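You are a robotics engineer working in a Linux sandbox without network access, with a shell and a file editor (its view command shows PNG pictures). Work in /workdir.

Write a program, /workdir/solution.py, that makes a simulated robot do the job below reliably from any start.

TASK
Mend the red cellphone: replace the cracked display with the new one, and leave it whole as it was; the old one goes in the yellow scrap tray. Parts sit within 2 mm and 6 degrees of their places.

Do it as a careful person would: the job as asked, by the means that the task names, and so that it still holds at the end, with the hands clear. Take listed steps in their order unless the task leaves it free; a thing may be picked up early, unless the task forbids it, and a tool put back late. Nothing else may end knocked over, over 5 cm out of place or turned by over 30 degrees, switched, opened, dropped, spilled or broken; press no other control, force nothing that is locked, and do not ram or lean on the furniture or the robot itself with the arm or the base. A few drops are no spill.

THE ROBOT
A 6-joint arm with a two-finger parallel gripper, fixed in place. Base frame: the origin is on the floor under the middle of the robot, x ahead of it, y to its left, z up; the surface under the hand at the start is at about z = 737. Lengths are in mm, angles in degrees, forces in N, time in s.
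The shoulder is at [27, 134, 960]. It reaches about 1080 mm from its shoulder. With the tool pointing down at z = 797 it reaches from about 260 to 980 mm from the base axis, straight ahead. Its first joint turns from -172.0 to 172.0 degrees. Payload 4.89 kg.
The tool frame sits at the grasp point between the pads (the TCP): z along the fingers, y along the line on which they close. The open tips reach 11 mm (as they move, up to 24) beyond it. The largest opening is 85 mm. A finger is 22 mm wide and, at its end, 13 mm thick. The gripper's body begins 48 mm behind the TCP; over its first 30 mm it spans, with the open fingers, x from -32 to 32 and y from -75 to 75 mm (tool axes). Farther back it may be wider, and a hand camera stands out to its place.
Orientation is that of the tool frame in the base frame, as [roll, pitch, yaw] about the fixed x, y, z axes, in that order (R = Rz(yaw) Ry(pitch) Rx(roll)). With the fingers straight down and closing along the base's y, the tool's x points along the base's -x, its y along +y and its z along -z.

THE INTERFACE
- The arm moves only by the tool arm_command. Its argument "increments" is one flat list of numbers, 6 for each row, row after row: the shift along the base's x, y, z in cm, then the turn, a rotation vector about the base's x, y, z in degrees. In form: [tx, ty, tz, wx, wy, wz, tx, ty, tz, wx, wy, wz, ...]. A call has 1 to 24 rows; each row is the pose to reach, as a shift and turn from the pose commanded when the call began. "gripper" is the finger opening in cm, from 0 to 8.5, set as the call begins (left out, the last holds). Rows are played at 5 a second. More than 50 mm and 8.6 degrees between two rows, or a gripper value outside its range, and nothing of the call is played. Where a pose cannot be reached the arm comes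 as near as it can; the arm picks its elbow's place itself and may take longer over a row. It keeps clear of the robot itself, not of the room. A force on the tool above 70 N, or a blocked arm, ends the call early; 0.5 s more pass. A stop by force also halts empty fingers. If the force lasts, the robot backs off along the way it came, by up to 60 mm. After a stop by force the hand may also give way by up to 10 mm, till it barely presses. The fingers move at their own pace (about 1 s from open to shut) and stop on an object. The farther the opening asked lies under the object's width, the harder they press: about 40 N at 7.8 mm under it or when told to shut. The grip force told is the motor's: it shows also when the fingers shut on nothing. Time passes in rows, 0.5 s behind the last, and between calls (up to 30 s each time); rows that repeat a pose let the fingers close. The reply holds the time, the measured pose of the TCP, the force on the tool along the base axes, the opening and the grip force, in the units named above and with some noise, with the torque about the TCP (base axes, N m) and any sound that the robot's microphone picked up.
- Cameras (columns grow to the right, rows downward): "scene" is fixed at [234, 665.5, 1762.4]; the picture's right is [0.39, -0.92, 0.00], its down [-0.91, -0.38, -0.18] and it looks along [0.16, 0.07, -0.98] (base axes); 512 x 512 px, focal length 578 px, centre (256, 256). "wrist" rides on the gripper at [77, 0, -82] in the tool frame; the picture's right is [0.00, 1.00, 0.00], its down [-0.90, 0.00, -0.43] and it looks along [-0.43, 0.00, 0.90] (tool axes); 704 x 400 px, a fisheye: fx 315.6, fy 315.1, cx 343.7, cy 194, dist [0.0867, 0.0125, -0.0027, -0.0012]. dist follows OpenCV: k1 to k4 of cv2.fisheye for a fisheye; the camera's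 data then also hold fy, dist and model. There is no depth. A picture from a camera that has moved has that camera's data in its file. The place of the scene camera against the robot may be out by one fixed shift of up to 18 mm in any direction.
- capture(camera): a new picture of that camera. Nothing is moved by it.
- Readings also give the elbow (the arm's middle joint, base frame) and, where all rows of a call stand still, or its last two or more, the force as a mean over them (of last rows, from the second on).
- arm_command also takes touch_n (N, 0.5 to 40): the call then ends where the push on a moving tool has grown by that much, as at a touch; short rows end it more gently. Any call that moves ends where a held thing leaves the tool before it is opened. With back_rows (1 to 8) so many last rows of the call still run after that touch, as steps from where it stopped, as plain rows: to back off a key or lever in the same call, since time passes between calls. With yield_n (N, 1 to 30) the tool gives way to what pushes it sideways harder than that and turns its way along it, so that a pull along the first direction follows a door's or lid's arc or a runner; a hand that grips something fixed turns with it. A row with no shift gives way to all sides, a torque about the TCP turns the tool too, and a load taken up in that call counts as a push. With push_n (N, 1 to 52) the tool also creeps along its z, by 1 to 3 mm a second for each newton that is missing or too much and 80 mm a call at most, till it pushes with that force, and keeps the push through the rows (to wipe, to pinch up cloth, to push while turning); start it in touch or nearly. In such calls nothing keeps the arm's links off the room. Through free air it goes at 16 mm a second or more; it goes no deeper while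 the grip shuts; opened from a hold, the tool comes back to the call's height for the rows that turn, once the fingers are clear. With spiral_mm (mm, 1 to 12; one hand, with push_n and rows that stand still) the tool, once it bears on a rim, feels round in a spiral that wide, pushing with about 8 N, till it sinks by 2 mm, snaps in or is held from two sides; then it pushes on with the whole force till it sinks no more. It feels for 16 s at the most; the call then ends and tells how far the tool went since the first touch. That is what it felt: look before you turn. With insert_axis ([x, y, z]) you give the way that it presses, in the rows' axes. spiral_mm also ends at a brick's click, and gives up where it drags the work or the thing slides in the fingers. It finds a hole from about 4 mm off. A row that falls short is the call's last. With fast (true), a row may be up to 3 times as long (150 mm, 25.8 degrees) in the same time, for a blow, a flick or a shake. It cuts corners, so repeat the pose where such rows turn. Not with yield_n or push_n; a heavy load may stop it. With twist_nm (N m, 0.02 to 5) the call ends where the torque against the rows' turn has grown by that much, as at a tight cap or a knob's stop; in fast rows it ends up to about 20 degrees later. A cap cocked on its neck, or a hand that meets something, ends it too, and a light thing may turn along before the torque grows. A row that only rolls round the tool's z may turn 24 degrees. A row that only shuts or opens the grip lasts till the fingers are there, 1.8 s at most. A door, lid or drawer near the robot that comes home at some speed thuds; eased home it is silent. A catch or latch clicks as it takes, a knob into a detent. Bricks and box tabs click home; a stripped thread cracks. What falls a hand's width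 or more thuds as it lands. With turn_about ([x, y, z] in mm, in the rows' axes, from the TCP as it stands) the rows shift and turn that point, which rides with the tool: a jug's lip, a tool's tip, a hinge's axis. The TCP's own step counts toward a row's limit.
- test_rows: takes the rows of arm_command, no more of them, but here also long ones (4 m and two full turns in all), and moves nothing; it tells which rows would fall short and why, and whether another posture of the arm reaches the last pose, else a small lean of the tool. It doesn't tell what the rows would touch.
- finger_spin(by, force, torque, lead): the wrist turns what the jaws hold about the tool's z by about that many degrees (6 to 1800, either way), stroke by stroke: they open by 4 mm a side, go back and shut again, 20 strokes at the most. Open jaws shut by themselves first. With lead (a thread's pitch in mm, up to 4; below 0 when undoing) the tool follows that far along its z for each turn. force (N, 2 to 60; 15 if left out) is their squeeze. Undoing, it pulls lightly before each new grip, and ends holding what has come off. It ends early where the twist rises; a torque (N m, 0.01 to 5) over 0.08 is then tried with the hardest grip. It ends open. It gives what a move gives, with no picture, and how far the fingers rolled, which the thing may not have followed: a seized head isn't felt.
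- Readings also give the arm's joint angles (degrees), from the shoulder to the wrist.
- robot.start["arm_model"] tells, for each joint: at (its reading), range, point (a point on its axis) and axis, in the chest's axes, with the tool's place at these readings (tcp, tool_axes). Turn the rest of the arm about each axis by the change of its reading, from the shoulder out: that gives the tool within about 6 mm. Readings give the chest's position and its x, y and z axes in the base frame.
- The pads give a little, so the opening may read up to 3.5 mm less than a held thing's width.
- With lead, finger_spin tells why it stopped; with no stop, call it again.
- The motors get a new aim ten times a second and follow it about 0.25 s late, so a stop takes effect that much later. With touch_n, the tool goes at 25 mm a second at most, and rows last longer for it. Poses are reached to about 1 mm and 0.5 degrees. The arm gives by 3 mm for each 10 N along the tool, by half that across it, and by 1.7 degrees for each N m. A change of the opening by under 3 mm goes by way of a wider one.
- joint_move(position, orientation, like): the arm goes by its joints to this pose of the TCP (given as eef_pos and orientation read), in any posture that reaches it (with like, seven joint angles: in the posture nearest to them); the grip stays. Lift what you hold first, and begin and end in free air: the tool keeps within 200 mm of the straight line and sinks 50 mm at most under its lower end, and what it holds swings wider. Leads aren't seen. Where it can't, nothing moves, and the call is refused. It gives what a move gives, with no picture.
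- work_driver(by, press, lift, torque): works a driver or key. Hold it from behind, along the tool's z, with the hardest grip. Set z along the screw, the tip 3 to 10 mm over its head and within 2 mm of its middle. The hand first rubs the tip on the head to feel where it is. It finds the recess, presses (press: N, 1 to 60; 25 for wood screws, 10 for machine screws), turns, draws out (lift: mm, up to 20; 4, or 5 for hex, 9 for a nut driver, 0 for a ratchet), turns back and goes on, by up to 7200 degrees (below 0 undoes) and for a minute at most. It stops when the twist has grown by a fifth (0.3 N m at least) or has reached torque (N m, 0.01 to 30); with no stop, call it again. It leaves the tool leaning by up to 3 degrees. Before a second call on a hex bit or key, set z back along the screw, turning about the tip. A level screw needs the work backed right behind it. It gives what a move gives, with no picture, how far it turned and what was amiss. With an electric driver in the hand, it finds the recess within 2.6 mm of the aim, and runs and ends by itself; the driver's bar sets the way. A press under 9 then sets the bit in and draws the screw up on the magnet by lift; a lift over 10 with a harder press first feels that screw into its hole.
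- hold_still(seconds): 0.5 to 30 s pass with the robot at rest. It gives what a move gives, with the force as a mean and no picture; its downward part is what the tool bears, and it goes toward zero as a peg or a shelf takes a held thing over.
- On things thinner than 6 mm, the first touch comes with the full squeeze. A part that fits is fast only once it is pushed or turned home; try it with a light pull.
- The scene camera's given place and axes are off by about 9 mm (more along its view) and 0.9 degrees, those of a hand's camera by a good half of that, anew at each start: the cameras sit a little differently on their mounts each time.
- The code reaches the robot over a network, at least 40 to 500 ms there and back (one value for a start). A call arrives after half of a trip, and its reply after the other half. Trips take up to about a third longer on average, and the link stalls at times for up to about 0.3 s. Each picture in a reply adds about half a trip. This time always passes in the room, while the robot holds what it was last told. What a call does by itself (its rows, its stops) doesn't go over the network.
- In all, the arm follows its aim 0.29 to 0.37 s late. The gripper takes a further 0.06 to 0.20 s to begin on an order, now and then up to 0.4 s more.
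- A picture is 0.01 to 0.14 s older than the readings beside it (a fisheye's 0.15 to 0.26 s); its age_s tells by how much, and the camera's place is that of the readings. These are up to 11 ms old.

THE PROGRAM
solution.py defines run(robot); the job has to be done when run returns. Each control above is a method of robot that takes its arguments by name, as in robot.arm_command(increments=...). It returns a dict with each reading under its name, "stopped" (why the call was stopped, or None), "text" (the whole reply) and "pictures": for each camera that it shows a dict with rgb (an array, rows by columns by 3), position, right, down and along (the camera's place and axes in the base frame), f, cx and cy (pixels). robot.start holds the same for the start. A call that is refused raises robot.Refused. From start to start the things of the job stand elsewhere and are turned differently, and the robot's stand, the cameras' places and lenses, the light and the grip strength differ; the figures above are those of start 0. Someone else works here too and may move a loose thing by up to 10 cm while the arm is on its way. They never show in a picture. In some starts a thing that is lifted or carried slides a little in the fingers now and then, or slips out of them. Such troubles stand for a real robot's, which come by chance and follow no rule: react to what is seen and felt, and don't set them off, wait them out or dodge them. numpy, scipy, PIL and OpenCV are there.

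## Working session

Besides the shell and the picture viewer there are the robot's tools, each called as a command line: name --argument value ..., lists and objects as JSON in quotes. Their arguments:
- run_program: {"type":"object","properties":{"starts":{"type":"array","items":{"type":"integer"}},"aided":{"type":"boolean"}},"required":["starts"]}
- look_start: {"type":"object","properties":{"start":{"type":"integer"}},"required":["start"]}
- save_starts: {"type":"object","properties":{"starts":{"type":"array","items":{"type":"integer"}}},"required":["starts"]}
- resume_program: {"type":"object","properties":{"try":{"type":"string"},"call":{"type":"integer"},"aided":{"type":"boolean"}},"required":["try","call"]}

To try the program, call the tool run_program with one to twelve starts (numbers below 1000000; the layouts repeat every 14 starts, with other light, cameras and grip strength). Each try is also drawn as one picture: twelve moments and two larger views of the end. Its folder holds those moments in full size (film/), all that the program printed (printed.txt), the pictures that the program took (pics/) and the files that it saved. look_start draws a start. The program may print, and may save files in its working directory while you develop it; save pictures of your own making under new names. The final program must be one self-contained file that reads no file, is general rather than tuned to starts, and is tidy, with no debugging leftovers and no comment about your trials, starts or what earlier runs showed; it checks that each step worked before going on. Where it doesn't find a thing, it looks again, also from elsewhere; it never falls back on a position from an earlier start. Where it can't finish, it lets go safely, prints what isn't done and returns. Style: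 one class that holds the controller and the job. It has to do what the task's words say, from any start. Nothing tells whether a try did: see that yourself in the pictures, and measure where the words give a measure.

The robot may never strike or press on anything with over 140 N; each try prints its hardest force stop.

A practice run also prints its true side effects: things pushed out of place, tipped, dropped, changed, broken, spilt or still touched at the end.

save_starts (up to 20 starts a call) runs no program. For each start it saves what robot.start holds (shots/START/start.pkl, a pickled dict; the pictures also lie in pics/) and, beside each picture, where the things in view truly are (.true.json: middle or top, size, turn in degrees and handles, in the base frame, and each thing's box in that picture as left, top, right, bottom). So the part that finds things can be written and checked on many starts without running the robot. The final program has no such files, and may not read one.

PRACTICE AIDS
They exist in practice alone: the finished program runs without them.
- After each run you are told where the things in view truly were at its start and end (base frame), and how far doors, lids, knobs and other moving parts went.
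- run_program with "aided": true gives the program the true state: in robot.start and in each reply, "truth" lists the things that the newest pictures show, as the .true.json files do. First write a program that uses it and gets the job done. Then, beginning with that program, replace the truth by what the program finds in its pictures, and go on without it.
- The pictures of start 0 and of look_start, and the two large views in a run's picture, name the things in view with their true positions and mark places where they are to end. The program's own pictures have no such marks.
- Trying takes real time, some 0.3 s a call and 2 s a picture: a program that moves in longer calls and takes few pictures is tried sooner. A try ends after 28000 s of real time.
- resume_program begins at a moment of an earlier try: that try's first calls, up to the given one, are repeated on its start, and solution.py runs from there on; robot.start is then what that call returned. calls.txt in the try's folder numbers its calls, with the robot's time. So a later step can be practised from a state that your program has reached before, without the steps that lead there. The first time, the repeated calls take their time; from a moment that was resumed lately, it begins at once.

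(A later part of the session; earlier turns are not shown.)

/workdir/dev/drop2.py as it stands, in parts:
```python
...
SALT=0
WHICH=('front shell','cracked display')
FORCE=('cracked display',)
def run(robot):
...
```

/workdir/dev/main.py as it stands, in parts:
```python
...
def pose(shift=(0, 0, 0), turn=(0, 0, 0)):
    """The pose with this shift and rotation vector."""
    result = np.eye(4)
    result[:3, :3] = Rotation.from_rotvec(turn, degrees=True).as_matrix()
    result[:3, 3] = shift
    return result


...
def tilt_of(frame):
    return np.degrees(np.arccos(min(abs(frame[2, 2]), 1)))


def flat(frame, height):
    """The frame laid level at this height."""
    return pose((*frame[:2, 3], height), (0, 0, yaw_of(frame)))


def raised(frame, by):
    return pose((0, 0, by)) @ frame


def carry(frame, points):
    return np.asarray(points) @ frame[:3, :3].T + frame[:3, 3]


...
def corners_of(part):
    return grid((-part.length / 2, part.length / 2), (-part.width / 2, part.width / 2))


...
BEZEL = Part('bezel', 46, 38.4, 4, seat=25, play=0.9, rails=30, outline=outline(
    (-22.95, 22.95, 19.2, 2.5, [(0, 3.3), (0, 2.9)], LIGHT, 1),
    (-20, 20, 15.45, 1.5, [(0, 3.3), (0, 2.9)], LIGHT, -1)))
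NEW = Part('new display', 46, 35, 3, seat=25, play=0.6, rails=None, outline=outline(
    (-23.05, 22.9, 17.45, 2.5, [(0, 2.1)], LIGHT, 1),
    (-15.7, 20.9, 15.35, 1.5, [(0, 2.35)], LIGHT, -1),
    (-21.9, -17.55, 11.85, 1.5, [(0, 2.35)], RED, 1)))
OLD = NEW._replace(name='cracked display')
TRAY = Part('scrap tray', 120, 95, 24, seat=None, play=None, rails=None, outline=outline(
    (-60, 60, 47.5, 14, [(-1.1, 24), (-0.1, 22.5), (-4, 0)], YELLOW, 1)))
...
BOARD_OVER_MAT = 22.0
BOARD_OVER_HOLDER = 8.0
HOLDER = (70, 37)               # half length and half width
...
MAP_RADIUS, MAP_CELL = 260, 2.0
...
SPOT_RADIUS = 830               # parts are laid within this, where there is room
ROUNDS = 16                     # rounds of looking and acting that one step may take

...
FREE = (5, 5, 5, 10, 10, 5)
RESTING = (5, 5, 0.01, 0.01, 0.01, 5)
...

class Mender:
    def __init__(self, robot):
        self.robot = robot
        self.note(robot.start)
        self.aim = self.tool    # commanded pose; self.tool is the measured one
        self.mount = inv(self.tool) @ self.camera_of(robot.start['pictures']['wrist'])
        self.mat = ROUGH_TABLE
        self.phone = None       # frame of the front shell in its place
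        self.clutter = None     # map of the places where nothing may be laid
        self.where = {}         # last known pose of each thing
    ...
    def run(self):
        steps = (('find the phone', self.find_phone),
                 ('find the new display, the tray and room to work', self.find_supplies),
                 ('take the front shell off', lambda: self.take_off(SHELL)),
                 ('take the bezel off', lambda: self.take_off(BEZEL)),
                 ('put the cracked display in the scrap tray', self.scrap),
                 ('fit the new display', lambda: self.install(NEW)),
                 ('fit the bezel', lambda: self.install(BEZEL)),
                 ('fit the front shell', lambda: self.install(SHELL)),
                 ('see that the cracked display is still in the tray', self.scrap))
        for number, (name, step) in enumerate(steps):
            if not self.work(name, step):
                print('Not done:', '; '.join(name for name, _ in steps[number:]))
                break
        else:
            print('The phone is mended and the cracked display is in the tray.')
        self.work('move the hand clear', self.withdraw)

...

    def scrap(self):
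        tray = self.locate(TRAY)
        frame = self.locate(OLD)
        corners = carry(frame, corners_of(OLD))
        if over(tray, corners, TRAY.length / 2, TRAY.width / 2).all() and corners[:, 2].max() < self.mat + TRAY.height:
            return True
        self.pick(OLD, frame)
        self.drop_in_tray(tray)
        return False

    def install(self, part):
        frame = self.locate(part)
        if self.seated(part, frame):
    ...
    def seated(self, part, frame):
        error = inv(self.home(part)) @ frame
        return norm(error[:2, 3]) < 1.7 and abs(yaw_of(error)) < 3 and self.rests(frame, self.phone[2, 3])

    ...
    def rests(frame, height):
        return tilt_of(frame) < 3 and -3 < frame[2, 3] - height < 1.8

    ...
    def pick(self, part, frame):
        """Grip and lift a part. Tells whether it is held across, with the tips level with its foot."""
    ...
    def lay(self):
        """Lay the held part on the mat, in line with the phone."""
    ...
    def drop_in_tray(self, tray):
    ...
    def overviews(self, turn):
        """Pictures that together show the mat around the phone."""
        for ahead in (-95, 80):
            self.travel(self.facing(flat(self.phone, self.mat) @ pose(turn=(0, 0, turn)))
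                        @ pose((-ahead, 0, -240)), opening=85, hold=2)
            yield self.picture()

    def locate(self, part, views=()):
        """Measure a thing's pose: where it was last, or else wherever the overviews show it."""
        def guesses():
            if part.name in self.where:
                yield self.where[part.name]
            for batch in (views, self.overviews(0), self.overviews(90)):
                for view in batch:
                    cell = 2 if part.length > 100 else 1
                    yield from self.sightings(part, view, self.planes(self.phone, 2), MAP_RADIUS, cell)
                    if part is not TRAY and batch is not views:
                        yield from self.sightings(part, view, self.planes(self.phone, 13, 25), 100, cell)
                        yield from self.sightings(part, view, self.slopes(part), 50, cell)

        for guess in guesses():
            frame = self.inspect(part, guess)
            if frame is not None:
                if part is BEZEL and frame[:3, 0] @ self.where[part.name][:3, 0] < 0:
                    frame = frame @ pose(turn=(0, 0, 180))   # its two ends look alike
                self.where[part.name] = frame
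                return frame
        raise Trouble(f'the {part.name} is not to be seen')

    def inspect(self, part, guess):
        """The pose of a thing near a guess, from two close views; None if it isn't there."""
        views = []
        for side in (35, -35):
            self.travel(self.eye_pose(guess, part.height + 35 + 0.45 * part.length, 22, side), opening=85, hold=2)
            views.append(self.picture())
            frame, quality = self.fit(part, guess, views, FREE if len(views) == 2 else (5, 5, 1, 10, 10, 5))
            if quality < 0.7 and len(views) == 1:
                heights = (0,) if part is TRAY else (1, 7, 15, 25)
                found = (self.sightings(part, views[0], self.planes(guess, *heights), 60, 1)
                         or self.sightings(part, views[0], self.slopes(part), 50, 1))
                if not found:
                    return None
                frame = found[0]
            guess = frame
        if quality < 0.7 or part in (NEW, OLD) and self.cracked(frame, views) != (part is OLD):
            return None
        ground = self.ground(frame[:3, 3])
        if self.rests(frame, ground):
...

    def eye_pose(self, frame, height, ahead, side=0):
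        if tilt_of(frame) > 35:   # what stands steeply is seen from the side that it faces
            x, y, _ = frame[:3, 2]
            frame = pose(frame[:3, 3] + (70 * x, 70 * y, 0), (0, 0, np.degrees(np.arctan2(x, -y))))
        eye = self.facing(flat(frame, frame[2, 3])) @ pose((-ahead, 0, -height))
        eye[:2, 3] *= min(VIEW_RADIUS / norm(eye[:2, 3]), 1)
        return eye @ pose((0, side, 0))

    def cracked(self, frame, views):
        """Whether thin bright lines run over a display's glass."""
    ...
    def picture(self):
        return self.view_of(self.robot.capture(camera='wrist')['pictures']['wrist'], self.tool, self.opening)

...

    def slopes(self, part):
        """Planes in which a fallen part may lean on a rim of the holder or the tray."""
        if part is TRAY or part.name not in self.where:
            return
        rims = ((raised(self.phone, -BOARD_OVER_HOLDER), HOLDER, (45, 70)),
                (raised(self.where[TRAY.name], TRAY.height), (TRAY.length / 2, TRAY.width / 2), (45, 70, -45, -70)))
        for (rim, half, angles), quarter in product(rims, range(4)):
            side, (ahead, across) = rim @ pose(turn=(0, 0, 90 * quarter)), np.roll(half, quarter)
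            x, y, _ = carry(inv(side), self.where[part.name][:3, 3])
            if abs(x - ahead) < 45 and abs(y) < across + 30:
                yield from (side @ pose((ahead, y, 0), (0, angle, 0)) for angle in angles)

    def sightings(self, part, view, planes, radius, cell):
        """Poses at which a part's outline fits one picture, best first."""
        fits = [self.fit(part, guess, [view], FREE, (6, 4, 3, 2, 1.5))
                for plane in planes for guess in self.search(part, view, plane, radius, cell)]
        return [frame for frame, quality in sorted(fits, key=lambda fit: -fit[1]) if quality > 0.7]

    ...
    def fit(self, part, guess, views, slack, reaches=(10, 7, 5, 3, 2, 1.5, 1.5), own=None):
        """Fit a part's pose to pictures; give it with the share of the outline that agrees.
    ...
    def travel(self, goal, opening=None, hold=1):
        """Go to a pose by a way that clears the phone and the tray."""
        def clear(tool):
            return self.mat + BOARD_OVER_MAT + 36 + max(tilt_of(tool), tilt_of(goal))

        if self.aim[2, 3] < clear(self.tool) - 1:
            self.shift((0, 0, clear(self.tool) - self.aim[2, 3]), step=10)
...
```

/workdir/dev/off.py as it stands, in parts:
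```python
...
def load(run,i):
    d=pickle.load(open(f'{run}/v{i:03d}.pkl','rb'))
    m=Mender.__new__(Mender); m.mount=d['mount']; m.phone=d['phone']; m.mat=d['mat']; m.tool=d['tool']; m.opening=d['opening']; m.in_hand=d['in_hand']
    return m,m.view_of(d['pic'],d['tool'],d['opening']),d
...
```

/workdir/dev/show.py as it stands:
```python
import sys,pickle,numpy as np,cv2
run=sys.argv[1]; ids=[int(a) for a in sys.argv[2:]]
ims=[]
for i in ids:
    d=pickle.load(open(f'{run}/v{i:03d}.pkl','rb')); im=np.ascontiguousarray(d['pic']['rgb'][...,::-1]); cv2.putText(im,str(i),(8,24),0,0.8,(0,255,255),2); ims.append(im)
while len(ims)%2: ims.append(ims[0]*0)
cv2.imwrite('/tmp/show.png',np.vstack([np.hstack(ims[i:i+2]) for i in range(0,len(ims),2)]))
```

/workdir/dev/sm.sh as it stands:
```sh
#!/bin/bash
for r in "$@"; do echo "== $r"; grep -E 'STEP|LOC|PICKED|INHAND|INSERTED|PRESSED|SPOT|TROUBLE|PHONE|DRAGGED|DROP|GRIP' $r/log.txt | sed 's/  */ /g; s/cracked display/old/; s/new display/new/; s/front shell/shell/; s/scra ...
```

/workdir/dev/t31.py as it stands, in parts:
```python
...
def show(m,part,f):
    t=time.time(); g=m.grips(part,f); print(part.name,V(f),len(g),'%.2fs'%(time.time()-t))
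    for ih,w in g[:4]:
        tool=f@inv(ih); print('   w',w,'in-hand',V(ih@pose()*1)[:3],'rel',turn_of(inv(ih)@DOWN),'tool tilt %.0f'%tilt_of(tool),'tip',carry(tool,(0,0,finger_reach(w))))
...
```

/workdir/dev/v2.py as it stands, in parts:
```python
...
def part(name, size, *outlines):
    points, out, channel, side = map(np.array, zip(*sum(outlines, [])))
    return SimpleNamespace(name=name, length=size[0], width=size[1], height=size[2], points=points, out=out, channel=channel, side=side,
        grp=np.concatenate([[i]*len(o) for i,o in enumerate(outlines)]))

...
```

```bash
cd /workdir && for s in 28 18 35; do dev/sm.sh runs/023_start$s | grep -vE 'LOC tray|STEP find|PHONE|SPOT' | sed -n '3,32p' | cut -c1-90; echo; done; grep PIC runs/023_start33/log.txt | sed -n '26,34p' | sed 's/\[(.*crack/crack/'
```

```text
STEP take the shell off 55.5 cpu 8
 LOC shell [350.19 700.08 758.96 0. 0. -0.14] q1.00 60.2
 GRIP 1 48 [ 0. -0. 0.] [ 0. 0. 21.36]
 PICKED False
 DROP shell [335.29 636.02 771.86 -0.2 0.1 0. ]
 TROUBLE test drop of shell
 LOC shell [335.85 639.77 743.67 16.89 -0.07 0.19] q0.97 79.8
 DRAGGED [-22.5 -38.97 0. ]
 TROUBLE the shell had to be drawn clear
 LOC shell [331.41 611.45 736.96 0. 0. 10.87] q1.00 105.2
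STEP take the bezel off 105.2 cpu 11
 LOC bezel [375.17 699.96 758.96 -0. 0. -0.21] q0.97 110.0
 GRIP 1 38.4 [ 0. -0. 0.] [ 0. 0. 22.68]
 PICKED True
 INHAND bezel True [ 0.81 0.06 -0.95 -0. 0.44 -0.04] [-1.36 0.06 23.59]
 LOC bezel [478.95 687.77 736.96 -0. 0. -0.21] q1.00 144.8
STEP put the old in the tray 144.8 cpu 11
 LOC old [375.35 699.76 758.96 -0. 0. -0.17] q1.00 158.1
 GRIP 1 35 [ 0. -0. 0.] [ 0. 0. 23.14]
 PICKED True
 TROUBLE the old slipped out of the fingers
 LOC old [409.03 645.99 744.71 26.98 2.71 10.81] q0.96 184.0
 DRAGGED [31.82 31.82 0. ]
 TROUBLE the old had to be drawn clear
 LOC old [433.01 663.75 746.73 3.72 21.8 16.52] q0.98 214.5
 DRAGGED [24.25 14. 0. ]
 TROUBLE the old had to be drawn clear
 LOC old [433.79 665.3 746.2 2.11 22.43 12.2 ] q0.98 244.5
 DRAGGED [43.47 11.65 0. ]
 TROUBLE the old had to be drawn clear

STEP take the shell off 50.3 cpu 8
 LOC shell [350.1 699.88 758.86 0. -0. -0.16] q1.00 53.9
 GRIP 1 48 [ 0. -0. 0.] [ 0. 0. 21.36]
 PICKED False
 DROP shell [347.42 653.4 772.16 0. 0. -0.2 ]
 TROUBLE test drop of shell
 LOC shell [347.18 649.96 745.96 22.51 -0.1 -0.05] q0.99 75.0
 DRAGGED [ 11.65 -43.47 0. ]
 TROUBLE the shell had to be drawn clear
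 LOC shell [356.41 611.05 736.86 -0. 0. 6.77] q1.00 98.2
STEP take the bezel off 98.2 cpu 11
 LOC bezel [375.23 699.92 758.86 0. 0. -0.09] q0.97 102.0
 GRIP 1 38.4 [ 0. -0. 0.] [ 0. 0. 22.68]
 PICKED True
 INHAND bezel True [ 1.57 -0.04 -0.71 -0.04 -0.74 -0.07] [-0.93 -0.04 23.55]
 LOC bezel [472.85 719.28 736.86 0. 0. -0.3 ] q1.00 130.3
STEP put the old in the tray 130.3 cpu 12
 LOC old [375.29 699.71 758.86 -0. -0. -0.11] q1.00 141.5
 GRIP 1 35 [ 0. -0. 0.] [ 0. 0. 23.14]
 PICKED True
 DROP old [439.02 650.26 772.06 -0.1 0.3 0. ]
 TROUBLE test drop of old
 LOC old [426.89 647.55 755.62 3.56 -15.65 -24.2 ] q0.97 169.6
 DRAGGED [-11.65 -43.47 0. ]
 TROUBLE the old had to be drawn clear
 LOC old [416.59 627.2 741.18 -2.33 9.88 -11.28] q0.99 201.9
 GRIP 2 35 [ 0. -12. 0.] [ 7.5 0. 23.82]
 PICKED False
 LOC old [487.08 606.44 740.96 0.02 0.43 3.25] q1.00 241.9
STEP fit the new 241.9 cpu 15

STEP take the shell off 53.9 cpu 8
 LOC shell [349.86 700.13 758.71 -0. 0. -0.05] q1.00 57.7
 GRIP 1 48 [ 0. -0. 0.] [ 0. 0. 21.36]
 PICKED False
 DROP shell [346.6 648.3 773.11 0. 0.1 -0.2 ]
 TROUBLE test drop of shell
 LOC shell [347.31 647.35 745.46 20.79 0.05 0.22] q1.00 79.2
 DRAGGED [-22.5 -38.97 0. ]
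 TROUBLE the shell had to be drawn clear
 LOC shell [343.16 617.3 736.71 -0. 0. 8.94] q1.00 105.1
STEP take the bezel off 105.1 cpu 13
 LOC bezel [375.48 699.77 758.71 -0. 0. -0.07] q0.97 109.4
 GRIP 1 38.4 [ 0. -0. 0.] [ 0. 0. 22.68]
 PICKED True
 INHAND bezel True [ 1.5 -0.04 -0.93 0.01 -0.04 -0.06] [-1.02 -0.04 23.82]
 LOC bezel [473.48 714.45 736.71 0. -0. -0.14] q1.00 139.2
STEP put the old in the tray 139.2 cpu 13
 LOC old [375.47 700.01 758.71 0. 0. 0.03] q1.00 151.6
 GRIP 1 35 [ 0. -0. 0.] [ 0. 0. 23.14]
 PICKED True
 DROP old [413.4 661.04 770.41 0.1 -0.1 -0.1 ]
 TROUBLE test drop of old
 LOC old [413.46 661.44 760.37 -0.04 -2.89 -0.65] q0.99 179.8
 DRAGGED [-11.65 -43.47 0. ]
 TROUBLE the old had to be drawn clear
 LOC old [410.37 641.09 752.63 0.95 -27.17 2.09] q1.00 210.2
 GRIP 5 35 [ 0. -0. 0.] [15.33 0. 23.14]
 PICKED True
 LOC old [465.58 595.79 740.58 0.28 0.22 7.16] q0.99 251.3
STEP fit the new 251.3 cpu 17

  PIC 21 crack', [375.0, 700.0, 761.0], -90.0, 0)]
  PIC 22 crack', [375.0, 700.0, 761.0], -90.0, 0)]
  PIC 23 crack', [375.0, 700.0, 761.0], -90.0, 0)]
  PIC 24 crack', [375.0, 700.0, 761.0], -90.0, 0)]
  PIC 25 crack', [375.0, 700.0, 761.0], -90.0, 0)]
  PIC 26 crack', [375.0, 700.0, 761.0], -90.0, 0)]
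  PIC 27 crack', [375.0, 700.0, 761.0], -90.0, 0)]
 PICK cracked display
 PICKED True
```

```bash
cd /workdir && grep -E 'PIC |DROP|fit crack|LOC' runs/023_start33/log.txt | sed 's/\[(.*crack/crack/; s/  */ /g' | sed -n '/DROP crack/,$p' | head -40 | cut -c1-110; python dev/show.py runs/023_start33 28 29 30 31
```

```text
 DROP cracked display [437.73 623.26 772.48 -0.1 0. 0. ]
 PIC 28 crack', [442.0, 626.0, 754.0], -83.0, 77)]
 PIC 29 crack', [442.0, 626.0, 754.0], -83.0, 77)]
 LOC scrap tray [481.91 568.21 736.78 -0. 0. 101.62] q1.00 216.5
 PIC 30 crack', [442.0, 626.0, 754.0], -83.0, 77)]
 fit cracked display 1 [441.96 625.39 757.14 -74.03 -2.17 6.54] q0.66
 PIC 31 crack', [442.0, 626.0, 754.0], -83.0, 77)]
 fit cracked display 1 [307.43 818.7 740.54 2.74 -1.62 -8.67] q1.00
 fit cracked display 1 [337.64 695.96 740.42 6.1 6.74 178.01] q0.70
 fit cracked display 1 [324.07 703.15 740.49 0.59 -3.56 0.26] q0.70
 PIC 32 crack', [442.0, 626.0, 754.0], -83.0, 77)]
 fit cracked display 1 [306.43 816.95 741.91 -2.01 -1.16 -8.69] q1.00
 PIC 33 crack', [442.0, 626.0, 754.0], -83.0, 77)]
 fit cracked display 2 [306.15 817.39 743.51 0.36 -0.02 -8.74] q1.00
 PIC 34 crack', [442.0, 626.0, 754.0], -83.0, 77)]
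 PIC 35 crack', [442.0, 626.0, 754.0], -83.0, 77)]
 fit cracked display 1 [333.26 696.02 749.25 9.47 6.68 179.05] q0.73
 fit cracked display 1 [319.82 702.75 749.77 2.2 0.45 1.13] q0.66
 fit cracked display 1 [329.4 696.01 756.91 11.45 13.42 178.13] q0.63
 PIC 36 crack', [442.0, 626.0, 754.0], -83.0, 77)]
 PIC 37 crack', [442.0, 626.0, 754.0], -83.0, 77)]
 fit cracked display 1 [305.63 819.41 739.63 2.88 -0.39 -8.91] q0.78
 PIC 38 crack', [442.0, 626.0, 754.0], -83.0, 77)]
 fit cracked display 1 [306.57 816.92 741.22 -3.13 -1.73 -8.72] q1.00
 PIC 39 crack', [442.0, 626.0, 754.0], -83.0, 77)]
 fit cracked display 2 [306.26 817.43 743.16 0.13 -0.02 -8.72] q0.93
 fit cracked display 1 [330.3 696.28 751. -2.37 0. 179.16] q0.62
 fit cracked display 1 [443.13 624.41 752.95 -72.53 -6.33 5.04] q0.61
 PIC 40 crack', [442.0, 626.0, 754.0], -83.0, 77)]
 fit cracked display 1 [305.37 820.6 739.44 2.09 2.4 -7.74] q0.96
 PIC 41 crack', [442.0, 626.0, 754.0], -83.0, 77)]
 fit cracked display 1 [306.73 816.94 741.01 -2.78 -2.32 -8.62] q1.00
 PIC 42 crack', [442.0, 626.0, 754.0], -83.0, 77)]
 fit cracked display 2 [306.08 817.57 743.15 0.11 -0.77 -8.71] q1.00
 fit cracked display 1 [326.2 702.31 749.82 -0.73 -9.37 179.03] q0.61
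 fit cracked display 1 [308.53 801.78 759.89 0.24 -4.41 -9.54] q0.88
 fit cracked display 1 [326.36 696.18 760.53 -1.58 -3.45 179.3 ] q0.60
 PIC 43 crack', [442.0, 626.0, 754.0], -83.0, 77)]
 fit cracked display 1 [306.02 817.28 743.78 -0.63 -0.26 -8.68] q1.00
 fit cracked display 1 [305.95 817.33 744.03 -0.31 -0.05 -8.67] q1.00
```

View /tmp/show.png

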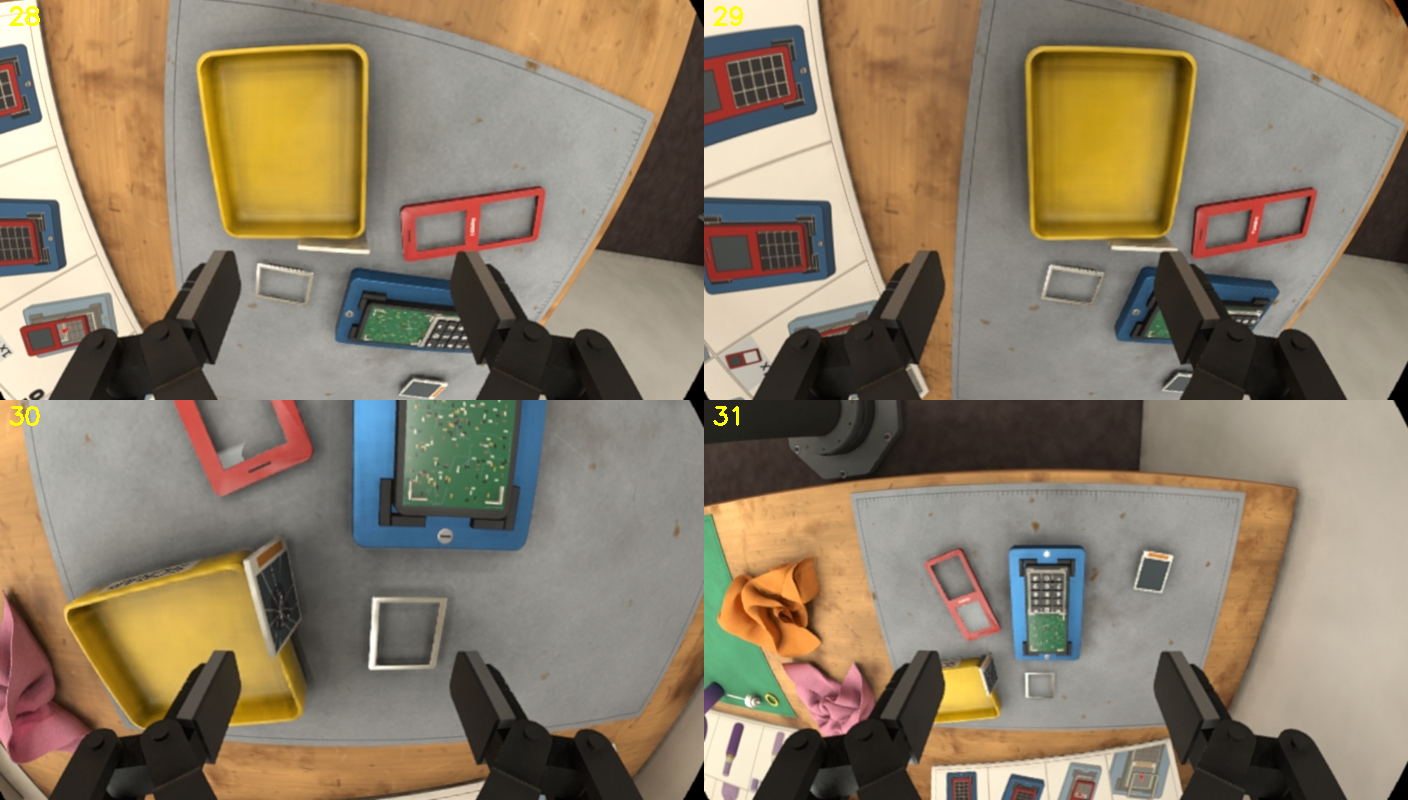

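```bash
cd /workdir && python - <<'EOF'
s=open('dev/main.py').read()
old=s[s.index("    def locate(self"):s.index("    def eye_pose(self")]
new='''    def locate(self, part, views=()):
        """Measure a thing's pose: where it was last, or else wherever other views show it."""
        def guesses():
            if part.name in self.where:
                yield self.where[part.name]
            cell = 2 if part.length > 100 else 1
            for view in views:
                yield from self.sightings(part, view, self.planes(self.phone, 2), MAP_RADIUS, cell)
            for turn in (0, 90):
                for view in self.overviews(turn):
                    yield from self.sightings(part, view, self.planes(self.phone, 2), MAP_RADIUS, cell)
                    if part is not TRAY:
                        yield from self.sightings(part, view, self.planes(self.phone, 13, 25), 100, cell)
                if turn == 0 and part is not TRAY and part.name in self.where:
                    yield from self.slopes(self.where[part.name])

        for guess in guesses():
            frame = self.inspect(part, guess)
            if frame is not None:
                if part is BEZEL and frame[:3, 0] @ self.where[part.name][:3, 0] < 0:
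                    frame = frame @ pose(turn=(0, 0, 180))   # its two ends look alike
                self.where[part.name] = frame
                return frame
        raise Unseen(f'the {part.name} is not to be seen')

    def slopes(self, near):
        """Where a part that fell near this place may stand, leaning on a rim of the holder or the tray."""
        rims = ((raised(self.phone, -BOARD_OVER_HOLDER), HOLDER, (62,)),
                (raised(self.where[TRAY.name], TRAY.height), (TRAY.length / 2, TRAY.width / 2), (62, -62)))
        for (rim, half, angles), quarter in product(rims, range(4)):
            side, (ahead, across) = rim @ pose(turn=(0, 0, 90 * quarter)), np.roll(half, quarter)
            x, y, _ = carry(inv(side), near[:3, 3])
            if abs(x - ahead) < 45 and abs(y) < across + 30:
                yield from (side @ pose((ahead, y, 0), (0, angle, 0)) for angle in angles)

    def inspect(self, part, guess):
        """The pose of a thing near a guess, from two close views; None if it isn't there."""
        views = []
        for side in (35, -35):
            self.travel(self.eye_pose(guess, part.height + 35 + 0.45 * part.length, 22, side), opening=85, hold=2)
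            views.append(self.picture())
            frame, quality = self.fit(part, guess, views, FREE if len(views) == 2 else (5, 5, 1, 10, 10, 5))
            if quality < 0.7 and len(views) == 1:
                planes = self.planes(guess, 0) if part is TRAY else self.planes(guess, 1, 7, 15, 25)
                if tilt_of(guess) > STEEP:
                    planes += [guess @ pose(turn=(0, by, 0)) for by in (-18, 0, 18)]
                found = self.sightings(part, views[0], planes, 60, 1)
                if not found:
                    return None
                frame = found[0]
            guess = frame
        if quality < 0.7 or part in (NEW, OLD) and self.cracked(frame, views) != (part is OLD):
            return None
        ground = self.ground(frame[:3, 3])
        if self.rests(frame, ground):
            return self.fit(part, flat(frame, ground), views, RESTING, (3, 2, 1.5))[0]
        return frame

'''
s=s.replace(old,new)
i=s.index("    def slopes(self, part):"); j=s.index("    def sightings(self")
s=s[:i]+s[j:]
s=s.replace("""        if tilt_of(frame) > 35:   # what stands steeply is seen from the side that it faces
            x, y, _ = frame[:3, 2]
            frame = pose(frame[:3, 3] + (70 * x, 70 * y, 0), (0, 0, np.degrees(np.arctan2(x, -y))))
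""","""        if tilt_of(frame) > STEEP:   # it is seen from the side that it faces
            x, y, _ = frame[:3, 2]
            frame = pose(frame[:3, 3] + (100 * x, 100 * y, 0), (0, 0, np.degrees(np.arctan2(x, -y))))
            side /= 2
""")
s=s.replace("""ROUNDS = 16 ""","""STEEP = 35                      # a part that is tilted by more stands rather than lies
ROUNDS = 16 """)
s=s.replace('''class Mender:
''','''class Unseen(Trouble):
    """A thing was looked for from all sides and not found."""


class Mender:
''')
s=s.replace("""('put the cracked display in the scrap tray', self.scrap),""","""('take the cracked display out', self.take_out),""")
s=s.replace("""('see that the cracked display is still in the tray', self.scrap))""","""('have the cracked display lie in the scrap tray', self.scrap))""")
s=s.replace('''    def scrap(self):
''','''    def take_out(self):
        """Scrap the cracked display. If it falls out of sight, it is looked for again at the end."""
        try:
            return self.scrap()
        except Unseen:
            if self.seated(OLD, self.where[OLD.name]):
                raise
            return True

    def scrap(self):
''')
s=s.replace("""        self.pick(OLD, frame)
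        self.drop_in_tray(tray)
""","""        self.pick(OLD, frame)
        if tilt_of(self.in_hand) > STEEP:
            self.lay()
        else:
            self.drop_in_tray(tray)
""")
s=s.replace("""        def clear(tool):
            return self.mat + BOARD_OVER_MAT + 36 + max(tilt_of(tool), tilt_of(goal))
""","""        def clear(tool):
            hanging = 0 if self.held is None else carry(self.in_hand, corners_of(self.held))[:, 2].max()
            return self.mat + BOARD_OVER_MAT + max(36, hanging + 10) + max(tilt_of(tool), tilt_of(goal))
""")
open('dev/main.py','w').write(s)
s=open('dev/drop2.py').read()
s=s.replace("WHICH=('front shell','cracked display')","WHICH=('cracked display',)").replace("FORCE=('cracked display',)","FORCE=()").replace("u(2,22)","u(0,12)")
open('dev/drop2.py','w').write(s)
EOF
cat dev/main.py dev/debug.py dev/drop2.py > solution.py; python -c "import ast;ast.parse(open('/workdir/solution.py').read())"
```

```text
(no output)
```

run_program --starts '[33,47,30,31,29,34]' --aided true

```text
start 33: the program ran to its end; ended at 501 s after 269 calls; force stops 0; side effects: none; picture: runs/024_start33/film.png
truly, at the start (base frame, mm): keypad middle [323.0, 700.0, 762.0], turned -90.0 degrees; new display middle [306.0, 818.0, 746.0], turned -99.0 degrees; cellphone body middle [350.0, 700.0, 756.0], turned -90.0 degrees; red front shell middle [350.0, 700.0, 762.0], turned -90.0 degrees; cracked display middle [375.0, 700.0, 761.0], turned -90.0 degrees; scrap top [482.0, 568.0, 741.0], turned -78.0 degrees
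truly, at the end (base frame, mm): keypad middle [324.0, 700.0, 762.0], turned -90.0 degrees; new display middle [375.0, 700.0, 761.0], turned -90.0 degrees; cellphone body middle [350.0, 700.0, 756.0], turned -90.0 degrees; red front shell middle [350.0, 700.0, 762.0], turned -90.0 degrees; cracked display middle [482.0, 568.0, 742.0], turned -169.0 degrees; scrap top [482.0, 567.0, 741.0], turned -78.0 degrees; yellow scrap tray middle [482.0, 567.0, 749.0], turned -78.0 degrees; leaflet middle [736.0, 715.0, 868.0], turned -78.0 degrees; pink cloth middle [534.0, 363.0, 752.0]; orange cloth middle [349.0, 309.0, 749.0]
take the cracked display out: test drop of cracked display
The phone is mended and the cracked display is in the tray.

start 47: the program ran to its end; ended at 446 s after 246 calls; force stops 0; side effects: none; picture: runs/024_start47/film.png
truly, at the start (base frame, mm): keypad middle [323.0, 700.0, 762.0], turned -90.0 degrees; new display middle [305.0, 818.0, 746.0], turned -99.0 degrees; cellphone body middle [350.0, 700.0, 756.0], turned -90.0 degrees; red front shell middle [350.0, 700.0, 762.0], turned -90.0 degrees; cracked display middle [375.0, 700.0, 761.0], turned -90.0 degrees; scrap top [482.0, 568.0, 741.0], turned -78.0 degrees; yellow scrap tray middle [482.0, 568.0, 749.0], turned -78.0 degrees; pink cloth middle [533.0, 363.0, 752.0]; orange cloth middle [349.0, 309.0, 749.0]; yellow neck ring middle [552.0, 193.0, 740.0], turned -90.0 degrees
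truly, at the end (base frame, mm): keypad middle [323.0, 700.0, 762.0], turned -90.0 degrees; new display middle [374.0, 700.0, 761.0], turned -90.0 degrees; cellphone body middle [350.0, 700.0, 756.0], turned -90.0 degrees; red front shell middle [350.0, 700.0, 762.0], turned -90.0 degrees; cracked display middle [485.0, 569.0, 742.0], turned -169.0 degrees; scrap top [482.0, 567.0, 741.0], turned -78.0 degrees; yellow scrap tray middle [482.0, 567.0, 749.0], turned -78.0 degrees; leaflet middle [735.0, 715.0, 868.0], turned -78.0 degrees; pink cloth middle [533.0, 363.0, 752.0]; orange cloth middle [349.0, 309.0, 749.0]
take the cracked display out: test drop of cracked display
take the cracked display out: the cracked display slipped out of the fingers
The phone is mended and the cracked display is in the tray.

start 30: the program ran to its end; ended at 391 s after 235 calls; force stops 0; side effects: none; picture: runs/024_start30/film.png
truly, at the start (base frame, mm): keypad middle [323.0, 700.0, 762.0], turned -90.0 degrees; new display middle [325.0, 808.0, 744.0], turned -53.0 degrees; cellphone body middle [350.0, 700.0, 756.0], turned -90.0 degrees; display bezel middle [375.0, 700.0, 761.0], turned -90.0 degrees; red front shell middle [350.0, 700.0, 762.0], turned -90.0 degrees; cracked display middle [375.0, 700.0, 761.0], turned -90.0 degrees; scrap top [403.0, 580.0, 741.0], turned -106.0 degrees; pink cloth middle [534.0, 363.0, 752.0]; yellow neck ring middle [552.0, 193.0, 740.0], turned -90.0 degrees; mist pump middle [555.0, 115.0, 749.0], turned 174.0 degrees; orange cloth middle [349.0, 309.0, 749.0]; purple bottle middle [552.0, 25.0, 787.0], turned -90.0 degrees; leaflet middle [724.0, 25.0, 868.0], turned -90.0 degrees; yellow scrap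 tray middle [403.0, 580.0, 749.0], turned -106.0 degrees
truly, at the end (base frame, mm): keypad middle [323.0, 700.0, 762.0], turned -90.0 degrees; new display middle [375.0, 700.0, 761.0], turned -90.0 degrees; cellphone body middle [350.0, 700.0, 756.0], turned -90.0 degrees; red front shell middle [350.0, 700.0, 762.0], turned -90.0 degrees; cracked display middle [403.0, 580.0, 742.0], turned 165.0 degrees; scrap top [403.0, 580.0, 741.0], turned -106.0 degrees; yellow scrap tray middle [403.0, 580.0, 749.0], turned -106.0 degrees; pink cloth middle [534.0, 363.0, 752.0]; orange cloth middle [349.0, 309.0, 749.0]; leaflet middle [765.0, 719.0, 868.0], turned -88.0 degrees
take the cracked display out: test drop of cracked display
The phone is mended and the cracked display is in the tray.

start 31: the program ran to its end; ended at 430 s after 260 calls; force stops 0; side effects: none; picture: runs/024_start31/film.png
truly, at the start (base frame, mm): keypad middle [323.0, 700.0, 762.0], turned -90.0 degrees; new display middle [325.0, 829.0, 745.0], turned -90.0 degrees; cellphone body middle [350.0, 700.0, 756.0], turned -90.0 degrees; display bezel middle [375.0, 700.0, 761.0], turned -90.0 degrees; red front shell middle [350.0, 700.0, 762.0], turned -90.0 degrees; cracked display middle [375.0, 700.0, 761.0], turned -90.0 degrees; scrap top [346.0, 565.0, 741.0], turned -96.0 degrees; orange cloth middle [349.0, 309.0, 749.0]; yellow scrap tray middle [346.0, 565.0, 749.0], turned -96.0 degrees; pink cloth middle [533.0, 363.0, 752.0]; mist pump middle [555.0, 116.0, 749.0], turned 174.0 degrees
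truly, at the end (base frame, mm): keypad middle [323.0, 700.0, 762.0], turned -90.0 degrees; new display middle [375.0, 700.0, 761.0], turned -90.0 degrees; cellphone body middle [350.0, 700.0, 756.0], turned -90.0 degrees; red front shell middle [350.0, 700.0, 762.0], turned -90.0 degrees; cracked display middle [346.0, 565.0, 742.0], turned 174.0 degrees; scrap top [346.0, 565.0, 741.0], turned -96.0 degrees; yellow scrap tray middle [346.0, 565.0, 749.0], turned -96.0 degrees; pink cloth middle [533.0, 363.0, 752.0]; orange cloth middle [349.0, 309.0, 749.0]; leaflet middle [730.0, 678.0, 868.0], turned -79.0 degrees
take the cracked display out: test drop of cracked display
The phone is mended and the cracked display is in the tray.

start 29: the program ran to its end; ended at 2144 s after 922 calls; force stops 0; side effects: none; picture: runs/024_start29/film.png
truly, at the start (base frame, mm): keypad middle [323.0, 700.0, 762.0], turned -90.0 degrees; new display middle [274.0, 821.0, 742.0], turned -90.0 degrees; cellphone body middle [350.0, 700.0, 756.0], turned -90.0 degrees; red front shell middle [350.0, 700.0, 762.0], turned -90.0 degrees; cracked display middle [375.0, 700.0, 761.0], turned -90.0 degrees; scrap top [476.0, 581.0, 741.0], turned -73.0 degrees; orange cloth middle [349.0, 309.0, 749.0]
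truly, at the end (base frame, mm): keypad middle [323.0, 700.0, 762.0], turned -90.0 degrees; new display middle [375.0, 700.0, 761.0], turned -90.0 degrees; cellphone body middle [350.0, 700.0, 756.0], turned -90.0 degrees; display bezel middle [375.0, 700.0, 761.0], turned -90.0 degrees; red front shell middle [350.0, 700.0, 762.0], turned -90.0 degrees; cracked display middle [435.0, 650.0, 746.0], turned 103.0 degrees; scrap top [476.0, 581.0, 741.0], turned -73.0 degrees; yellow scrap tray middle [476.0, 581.0, 749.0], turned -73.0 degrees; leaflet middle [739.0, 716.0, 868.0], turned -93.0 degrees; pink cloth middle [534.0, 363.0, 752.0]
take the cracked display out: test drop of cracked display
have the cracked display lie in the scrap tray: the cracked display is not to be seen
have the cracked display lie in the scrap tray: the cracked display is not to be seen
have the cracked display lie in the scrap tray: the cracked display is not to be seen
have the cracked display lie in the scrap tray: the cracked display is not to be seen
have the cracked display lie in the scrap tray: the cracked display is not to be seen
have the cracked display lie in the scrap tray: the cracked display is not to be seen
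have the cracked display lie in the scrap tray: the cracked display is not to be seen
have the cracked display lie in the scrap tray: the cracked display is not to be seen
have the cracked display lie in the scrap tray: the cracked display is not to be seen
have the cracked display lie in the scrap tray: the cracked display is not to be seen
have the cracked display lie in the scrap tray: the cracked display is not to be seen
have the cracked display lie in the scrap tray: the cracked display is not to be seen
have the cracked display lie in the scrap tray: the cracked display is not to be seen
have the cracked display lie in the scrap tray: the cracked display is not to be seen
have the cracked display lie in the scrap tray: the cracked display is not to be seen
have the cracked display lie in the scrap tray: the cracked display is not to be seen
Not done: have the cracked display lie in the scrap tray

start 34: the program ran to its end; ended at 430 s after 281 calls; force stops 0; side effects: none; picture: runs/024_start34/film.png
truly, at the start (base frame, mm): keypad middle [323.0, 700.0, 762.0], turned -90.0 degrees; new display middle [281.0, 838.0, 743.0], turned -60.0 degrees; cellphone body middle [350.0, 700.0, 756.0], turned -90.0 degrees; display bezel middle [375.0, 700.0, 761.0], turned -90.0 degrees; red front shell middle [350.0, 700.0, 762.0], turned -90.0 degrees; cracked display middle [375.0, 700.0, 761.0], turned -90.0 degrees; scrap top [495.0, 609.0, 741.0], turned -86.0 degrees; mist pump middle [555.0, 115.0, 749.0], turned 174.0 degrees; purple bottle middle [552.0, 25.0, 787.0], turned -90.0 degrees; yellow neck ring middle [552.0, 193.0, 740.0], turned -90.0 degrees; leaflet middle [724.0, 25.0, 868.0], turned -90.0 degrees; pink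 cloth middle [534.0, 363.0, 752.0]; orange cloth middle [349.0, 309.0, 749.0]
truly, at the end (base frame, mm): keypad middle [323.0, 700.0, 762.0], turned -90.0 degrees; new display middle [375.0, 700.0, 761.0], turned -90.0 degrees; cellphone body middle [350.0, 700.0, 756.0], turned -90.0 degrees; display bezel middle [375.0, 700.0, 761.0], turned -90.0 degrees; red front shell middle [350.0, 700.0, 762.0], turned -90.0 degrees; cracked display middle [502.0, 609.0, 742.0], turned 93.0 degrees; scrap top [496.0, 609.0, 741.0], turned -86.0 degrees; yellow scrap tray middle [496.0, 609.0, 749.0], turned -86.0 degrees; leaflet middle [713.0, 712.0, 868.0], turned -90.0 degrees; pink cloth middle [534.0, 363.0, 752.0]; orange cloth middle [349.0, 309.0, 749.0]; yellow neck ring middle [552.0, 193.0, 740.0], turned -90.0 degrees
take the cracked display out: test drop of cracked display
take the cracked display out: something is in the way
The phone is mended and the cracked display is in the tray.
```

```bash
cd /workdir; for s in 33 47 30 31 34 29; do dev/sm.sh runs/024_start$s | grep -vE 'LOC tray|SPOT' | sed -n '/DROP/,/STEP/p' | head -14| cut -c1-90; echo; done;  grep -E 'PIC |DROP' runs/024_start29/log.txt | sed 's/\[(.*crack/crack/; s/  */ /g' | sed -n '/DROP crack/,$p' | head -5
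```

```text
 DROP old [437.75 621.1 772.34 0. 0.2 -0.1 ]
 TROUBLE test drop of old
 LOC old [441.92 628.98 750.9 -55.06 -5.85 10.9 ] q0.81 263.0
 GRIP 13 46 [ 18.82 -18.82 88.56] [ 0. -0. 25.4]
 PICKED False
 LOC old [482.45 568.41 740.79 0.37 0.2 -79.54] q0.98 314.1
STEP fit the new 314.1 cpu 22

 DROP old [439.12 620.28 771.8 -0.3 0.3 0.1 ]
 TROUBLE test drop of old
 LOC old [441.98 628.05 752.82 -55.83 -4.15 11.22] q0.79 215.4
 GRIP 14 46 [ 18.82 -18.82 88.56] [ 0. -0. 24.4]
 PICKED False
 TROUBLE the old slipped out of the fingers
 LOC old [484.98 569.55 740.43 -0.18 -0.01 -78.86] q0.97 260.9
STEP fit the new 260.9 cpu 20

 DROP old [387.76 646.6 771.09 0. -0.1 0.2 ]
 TROUBLE test drop of old
 LOC old [387.98 653.91 757.83 -23.59 3.07 -14.76] q0.94 176.4
 GRIP 11 46 [ 0. -0. 90.] [ 0. -0. 21.65]
 PICKED False
 LOC old [ 403.12 579.76 740.65 -0.28 -0.21 -105.52] q0.95 222.1
STEP fit the new 222.1 cpu 10

 DROP old [361.14 635.3 771.91 0. -0.2 0.1 ]
 TROUBLE test drop of old
 LOC old [360.75 636.36 747.84 -43.91 1.8 -5.78] q0.87 212.9
 GRIP 14 46 [ 9.42 -9.42 89.64] [ 0. -0. 19.36]
 PICKED False
 LOC old [346.1 564.99 740.46 0.3 0.32 -95.77] q0.98 259.0
STEP fit the new 259.0 cpu 27

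 DROP old [443.1 649.2 771.33 0. -0.2 0.1 ]
 TROUBLE test drop of old
 LOC old [ 442.51 649.29 757.98 74.83 2.65 -159.7 ] q0.70 175.8
 GRIP 13 35 [-37.42 -0. 176.07] [ 0. -0. 23.36]
 PICKED False
 TROUBLE something is in the way
 INHAND old True [-0.36 -0.08 -1.2 0.01 0.79 -0.04] [-0.41 0.08 25.22]
 LOC old [478.77 727.74 736.83 0. 0. 0.28] q0.71 233.5
 GRIP 46 35 [ 0. -0. 0.] [ 0. 0. 23.14]
 PICKED True
 LOC old [496.59 608.8 740.32 -0.19 -0.63 3.27] q0.74 270.3
STEP fit the new 270.3 cpu 17

 DROP old [428.83 637.62 771.18 -0.2 0.3 0.1 ]
 TROUBLE test drop of old
STEP fit the new 301.1 cpu 46

 DROP cracked display [428.83 637.62 771.18 -0.2 0.3 0.1 ]
 PIC 29 crack', [435.0, 650.0, 746.0], 103.0, 154)]
 PIC 30 crack', [435.0, 650.0, 746.0], 103.0, 154)]
 PIC 31 crack', [435.0, 650.0, 746.0], 103.0, 154)]
 PIC 32 crack', [435.0, 650.0, 746.0], 103.0, 154)]
```

```bash
cd /workdir && grep -E 'PIC |DROP|LOC crack' runs/024_start34/log.txt | sed 's/\[(.*crack/crack/; s/  */ /g' | sed -n '/DROP crack/,$p' | head -18; python - <<'EOF'
import pickle,numpy as np,cv2
ims=[]
for run,i in (('024_start29',31),('024_start34',31),('024_start34',36),('024_start34',41)):
    d=pickle.load(open(f'/workdir/runs/{run}/v{i:03d}.pkl','rb')); im=np.ascontiguousarray(d['pic']['rgb'][...,::-1]); cv2.putText(im,run+' '+str(i),(8,24),0,0.8,(0,255,255),2); ims.append(im)
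cv2.imwrite('/tmp/show.png',np.vstack([np.hstack(ims[:2]),np.hstack(ims[2:])]))
EOF
```

```text
 DROP cracked display [443.1 649.2 771.33 0. -0.2 0.1 ]
 PIC 27 crack', [438.0, 649.0, 755.0], -86.0, 51)]
 PIC 28 crack', [438.0, 649.0, 755.0], -86.0, 51)]
 PIC 29 crack', [438.0, 649.0, 755.0], -86.0, 51)]
 PIC 30 crack', [438.0, 649.0, 755.0], -86.0, 51)]
 PIC 31 crack', [438.0, 649.0, 755.0], -86.0, 51)]
 PIC 32 crack', [438.0, 649.0, 755.0], -86.0, 51)]
 PIC 33 crack', [438.0, 649.0, 755.0], -86.0, 51)]
 PIC 34 crack', [438.0, 649.0, 755.0], -86.0, 51)]
 PIC 35 crack', [438.0, 649.0, 755.0], -86.0, 51)]
 PIC 36 crack', [438.0, 649.0, 755.0], -86.0, 51)]
 PIC 37 crack', [438.0, 649.0, 755.0], -86.0, 51)]
 LOC cracked display [ 442.51 649.29 757.98 74.83 2.65 -159.7 ] q0.70 175.8
 PIC 38 crack', [509.0, 610.0, 784.0], -86.0, 23)]
 PIC 39 crack', [481.0, 728.0, 771.0], 90.0, 0)]
 PIC 40 crack', [484.0, 728.0, 738.0], 90.0, 0)]
 PIC 41 crack', [484.0, 728.0, 738.0], 90.0, 0)]
 PIC 42 crack', [484.0, 728.0, 738.0], 90.0, 0)]
```

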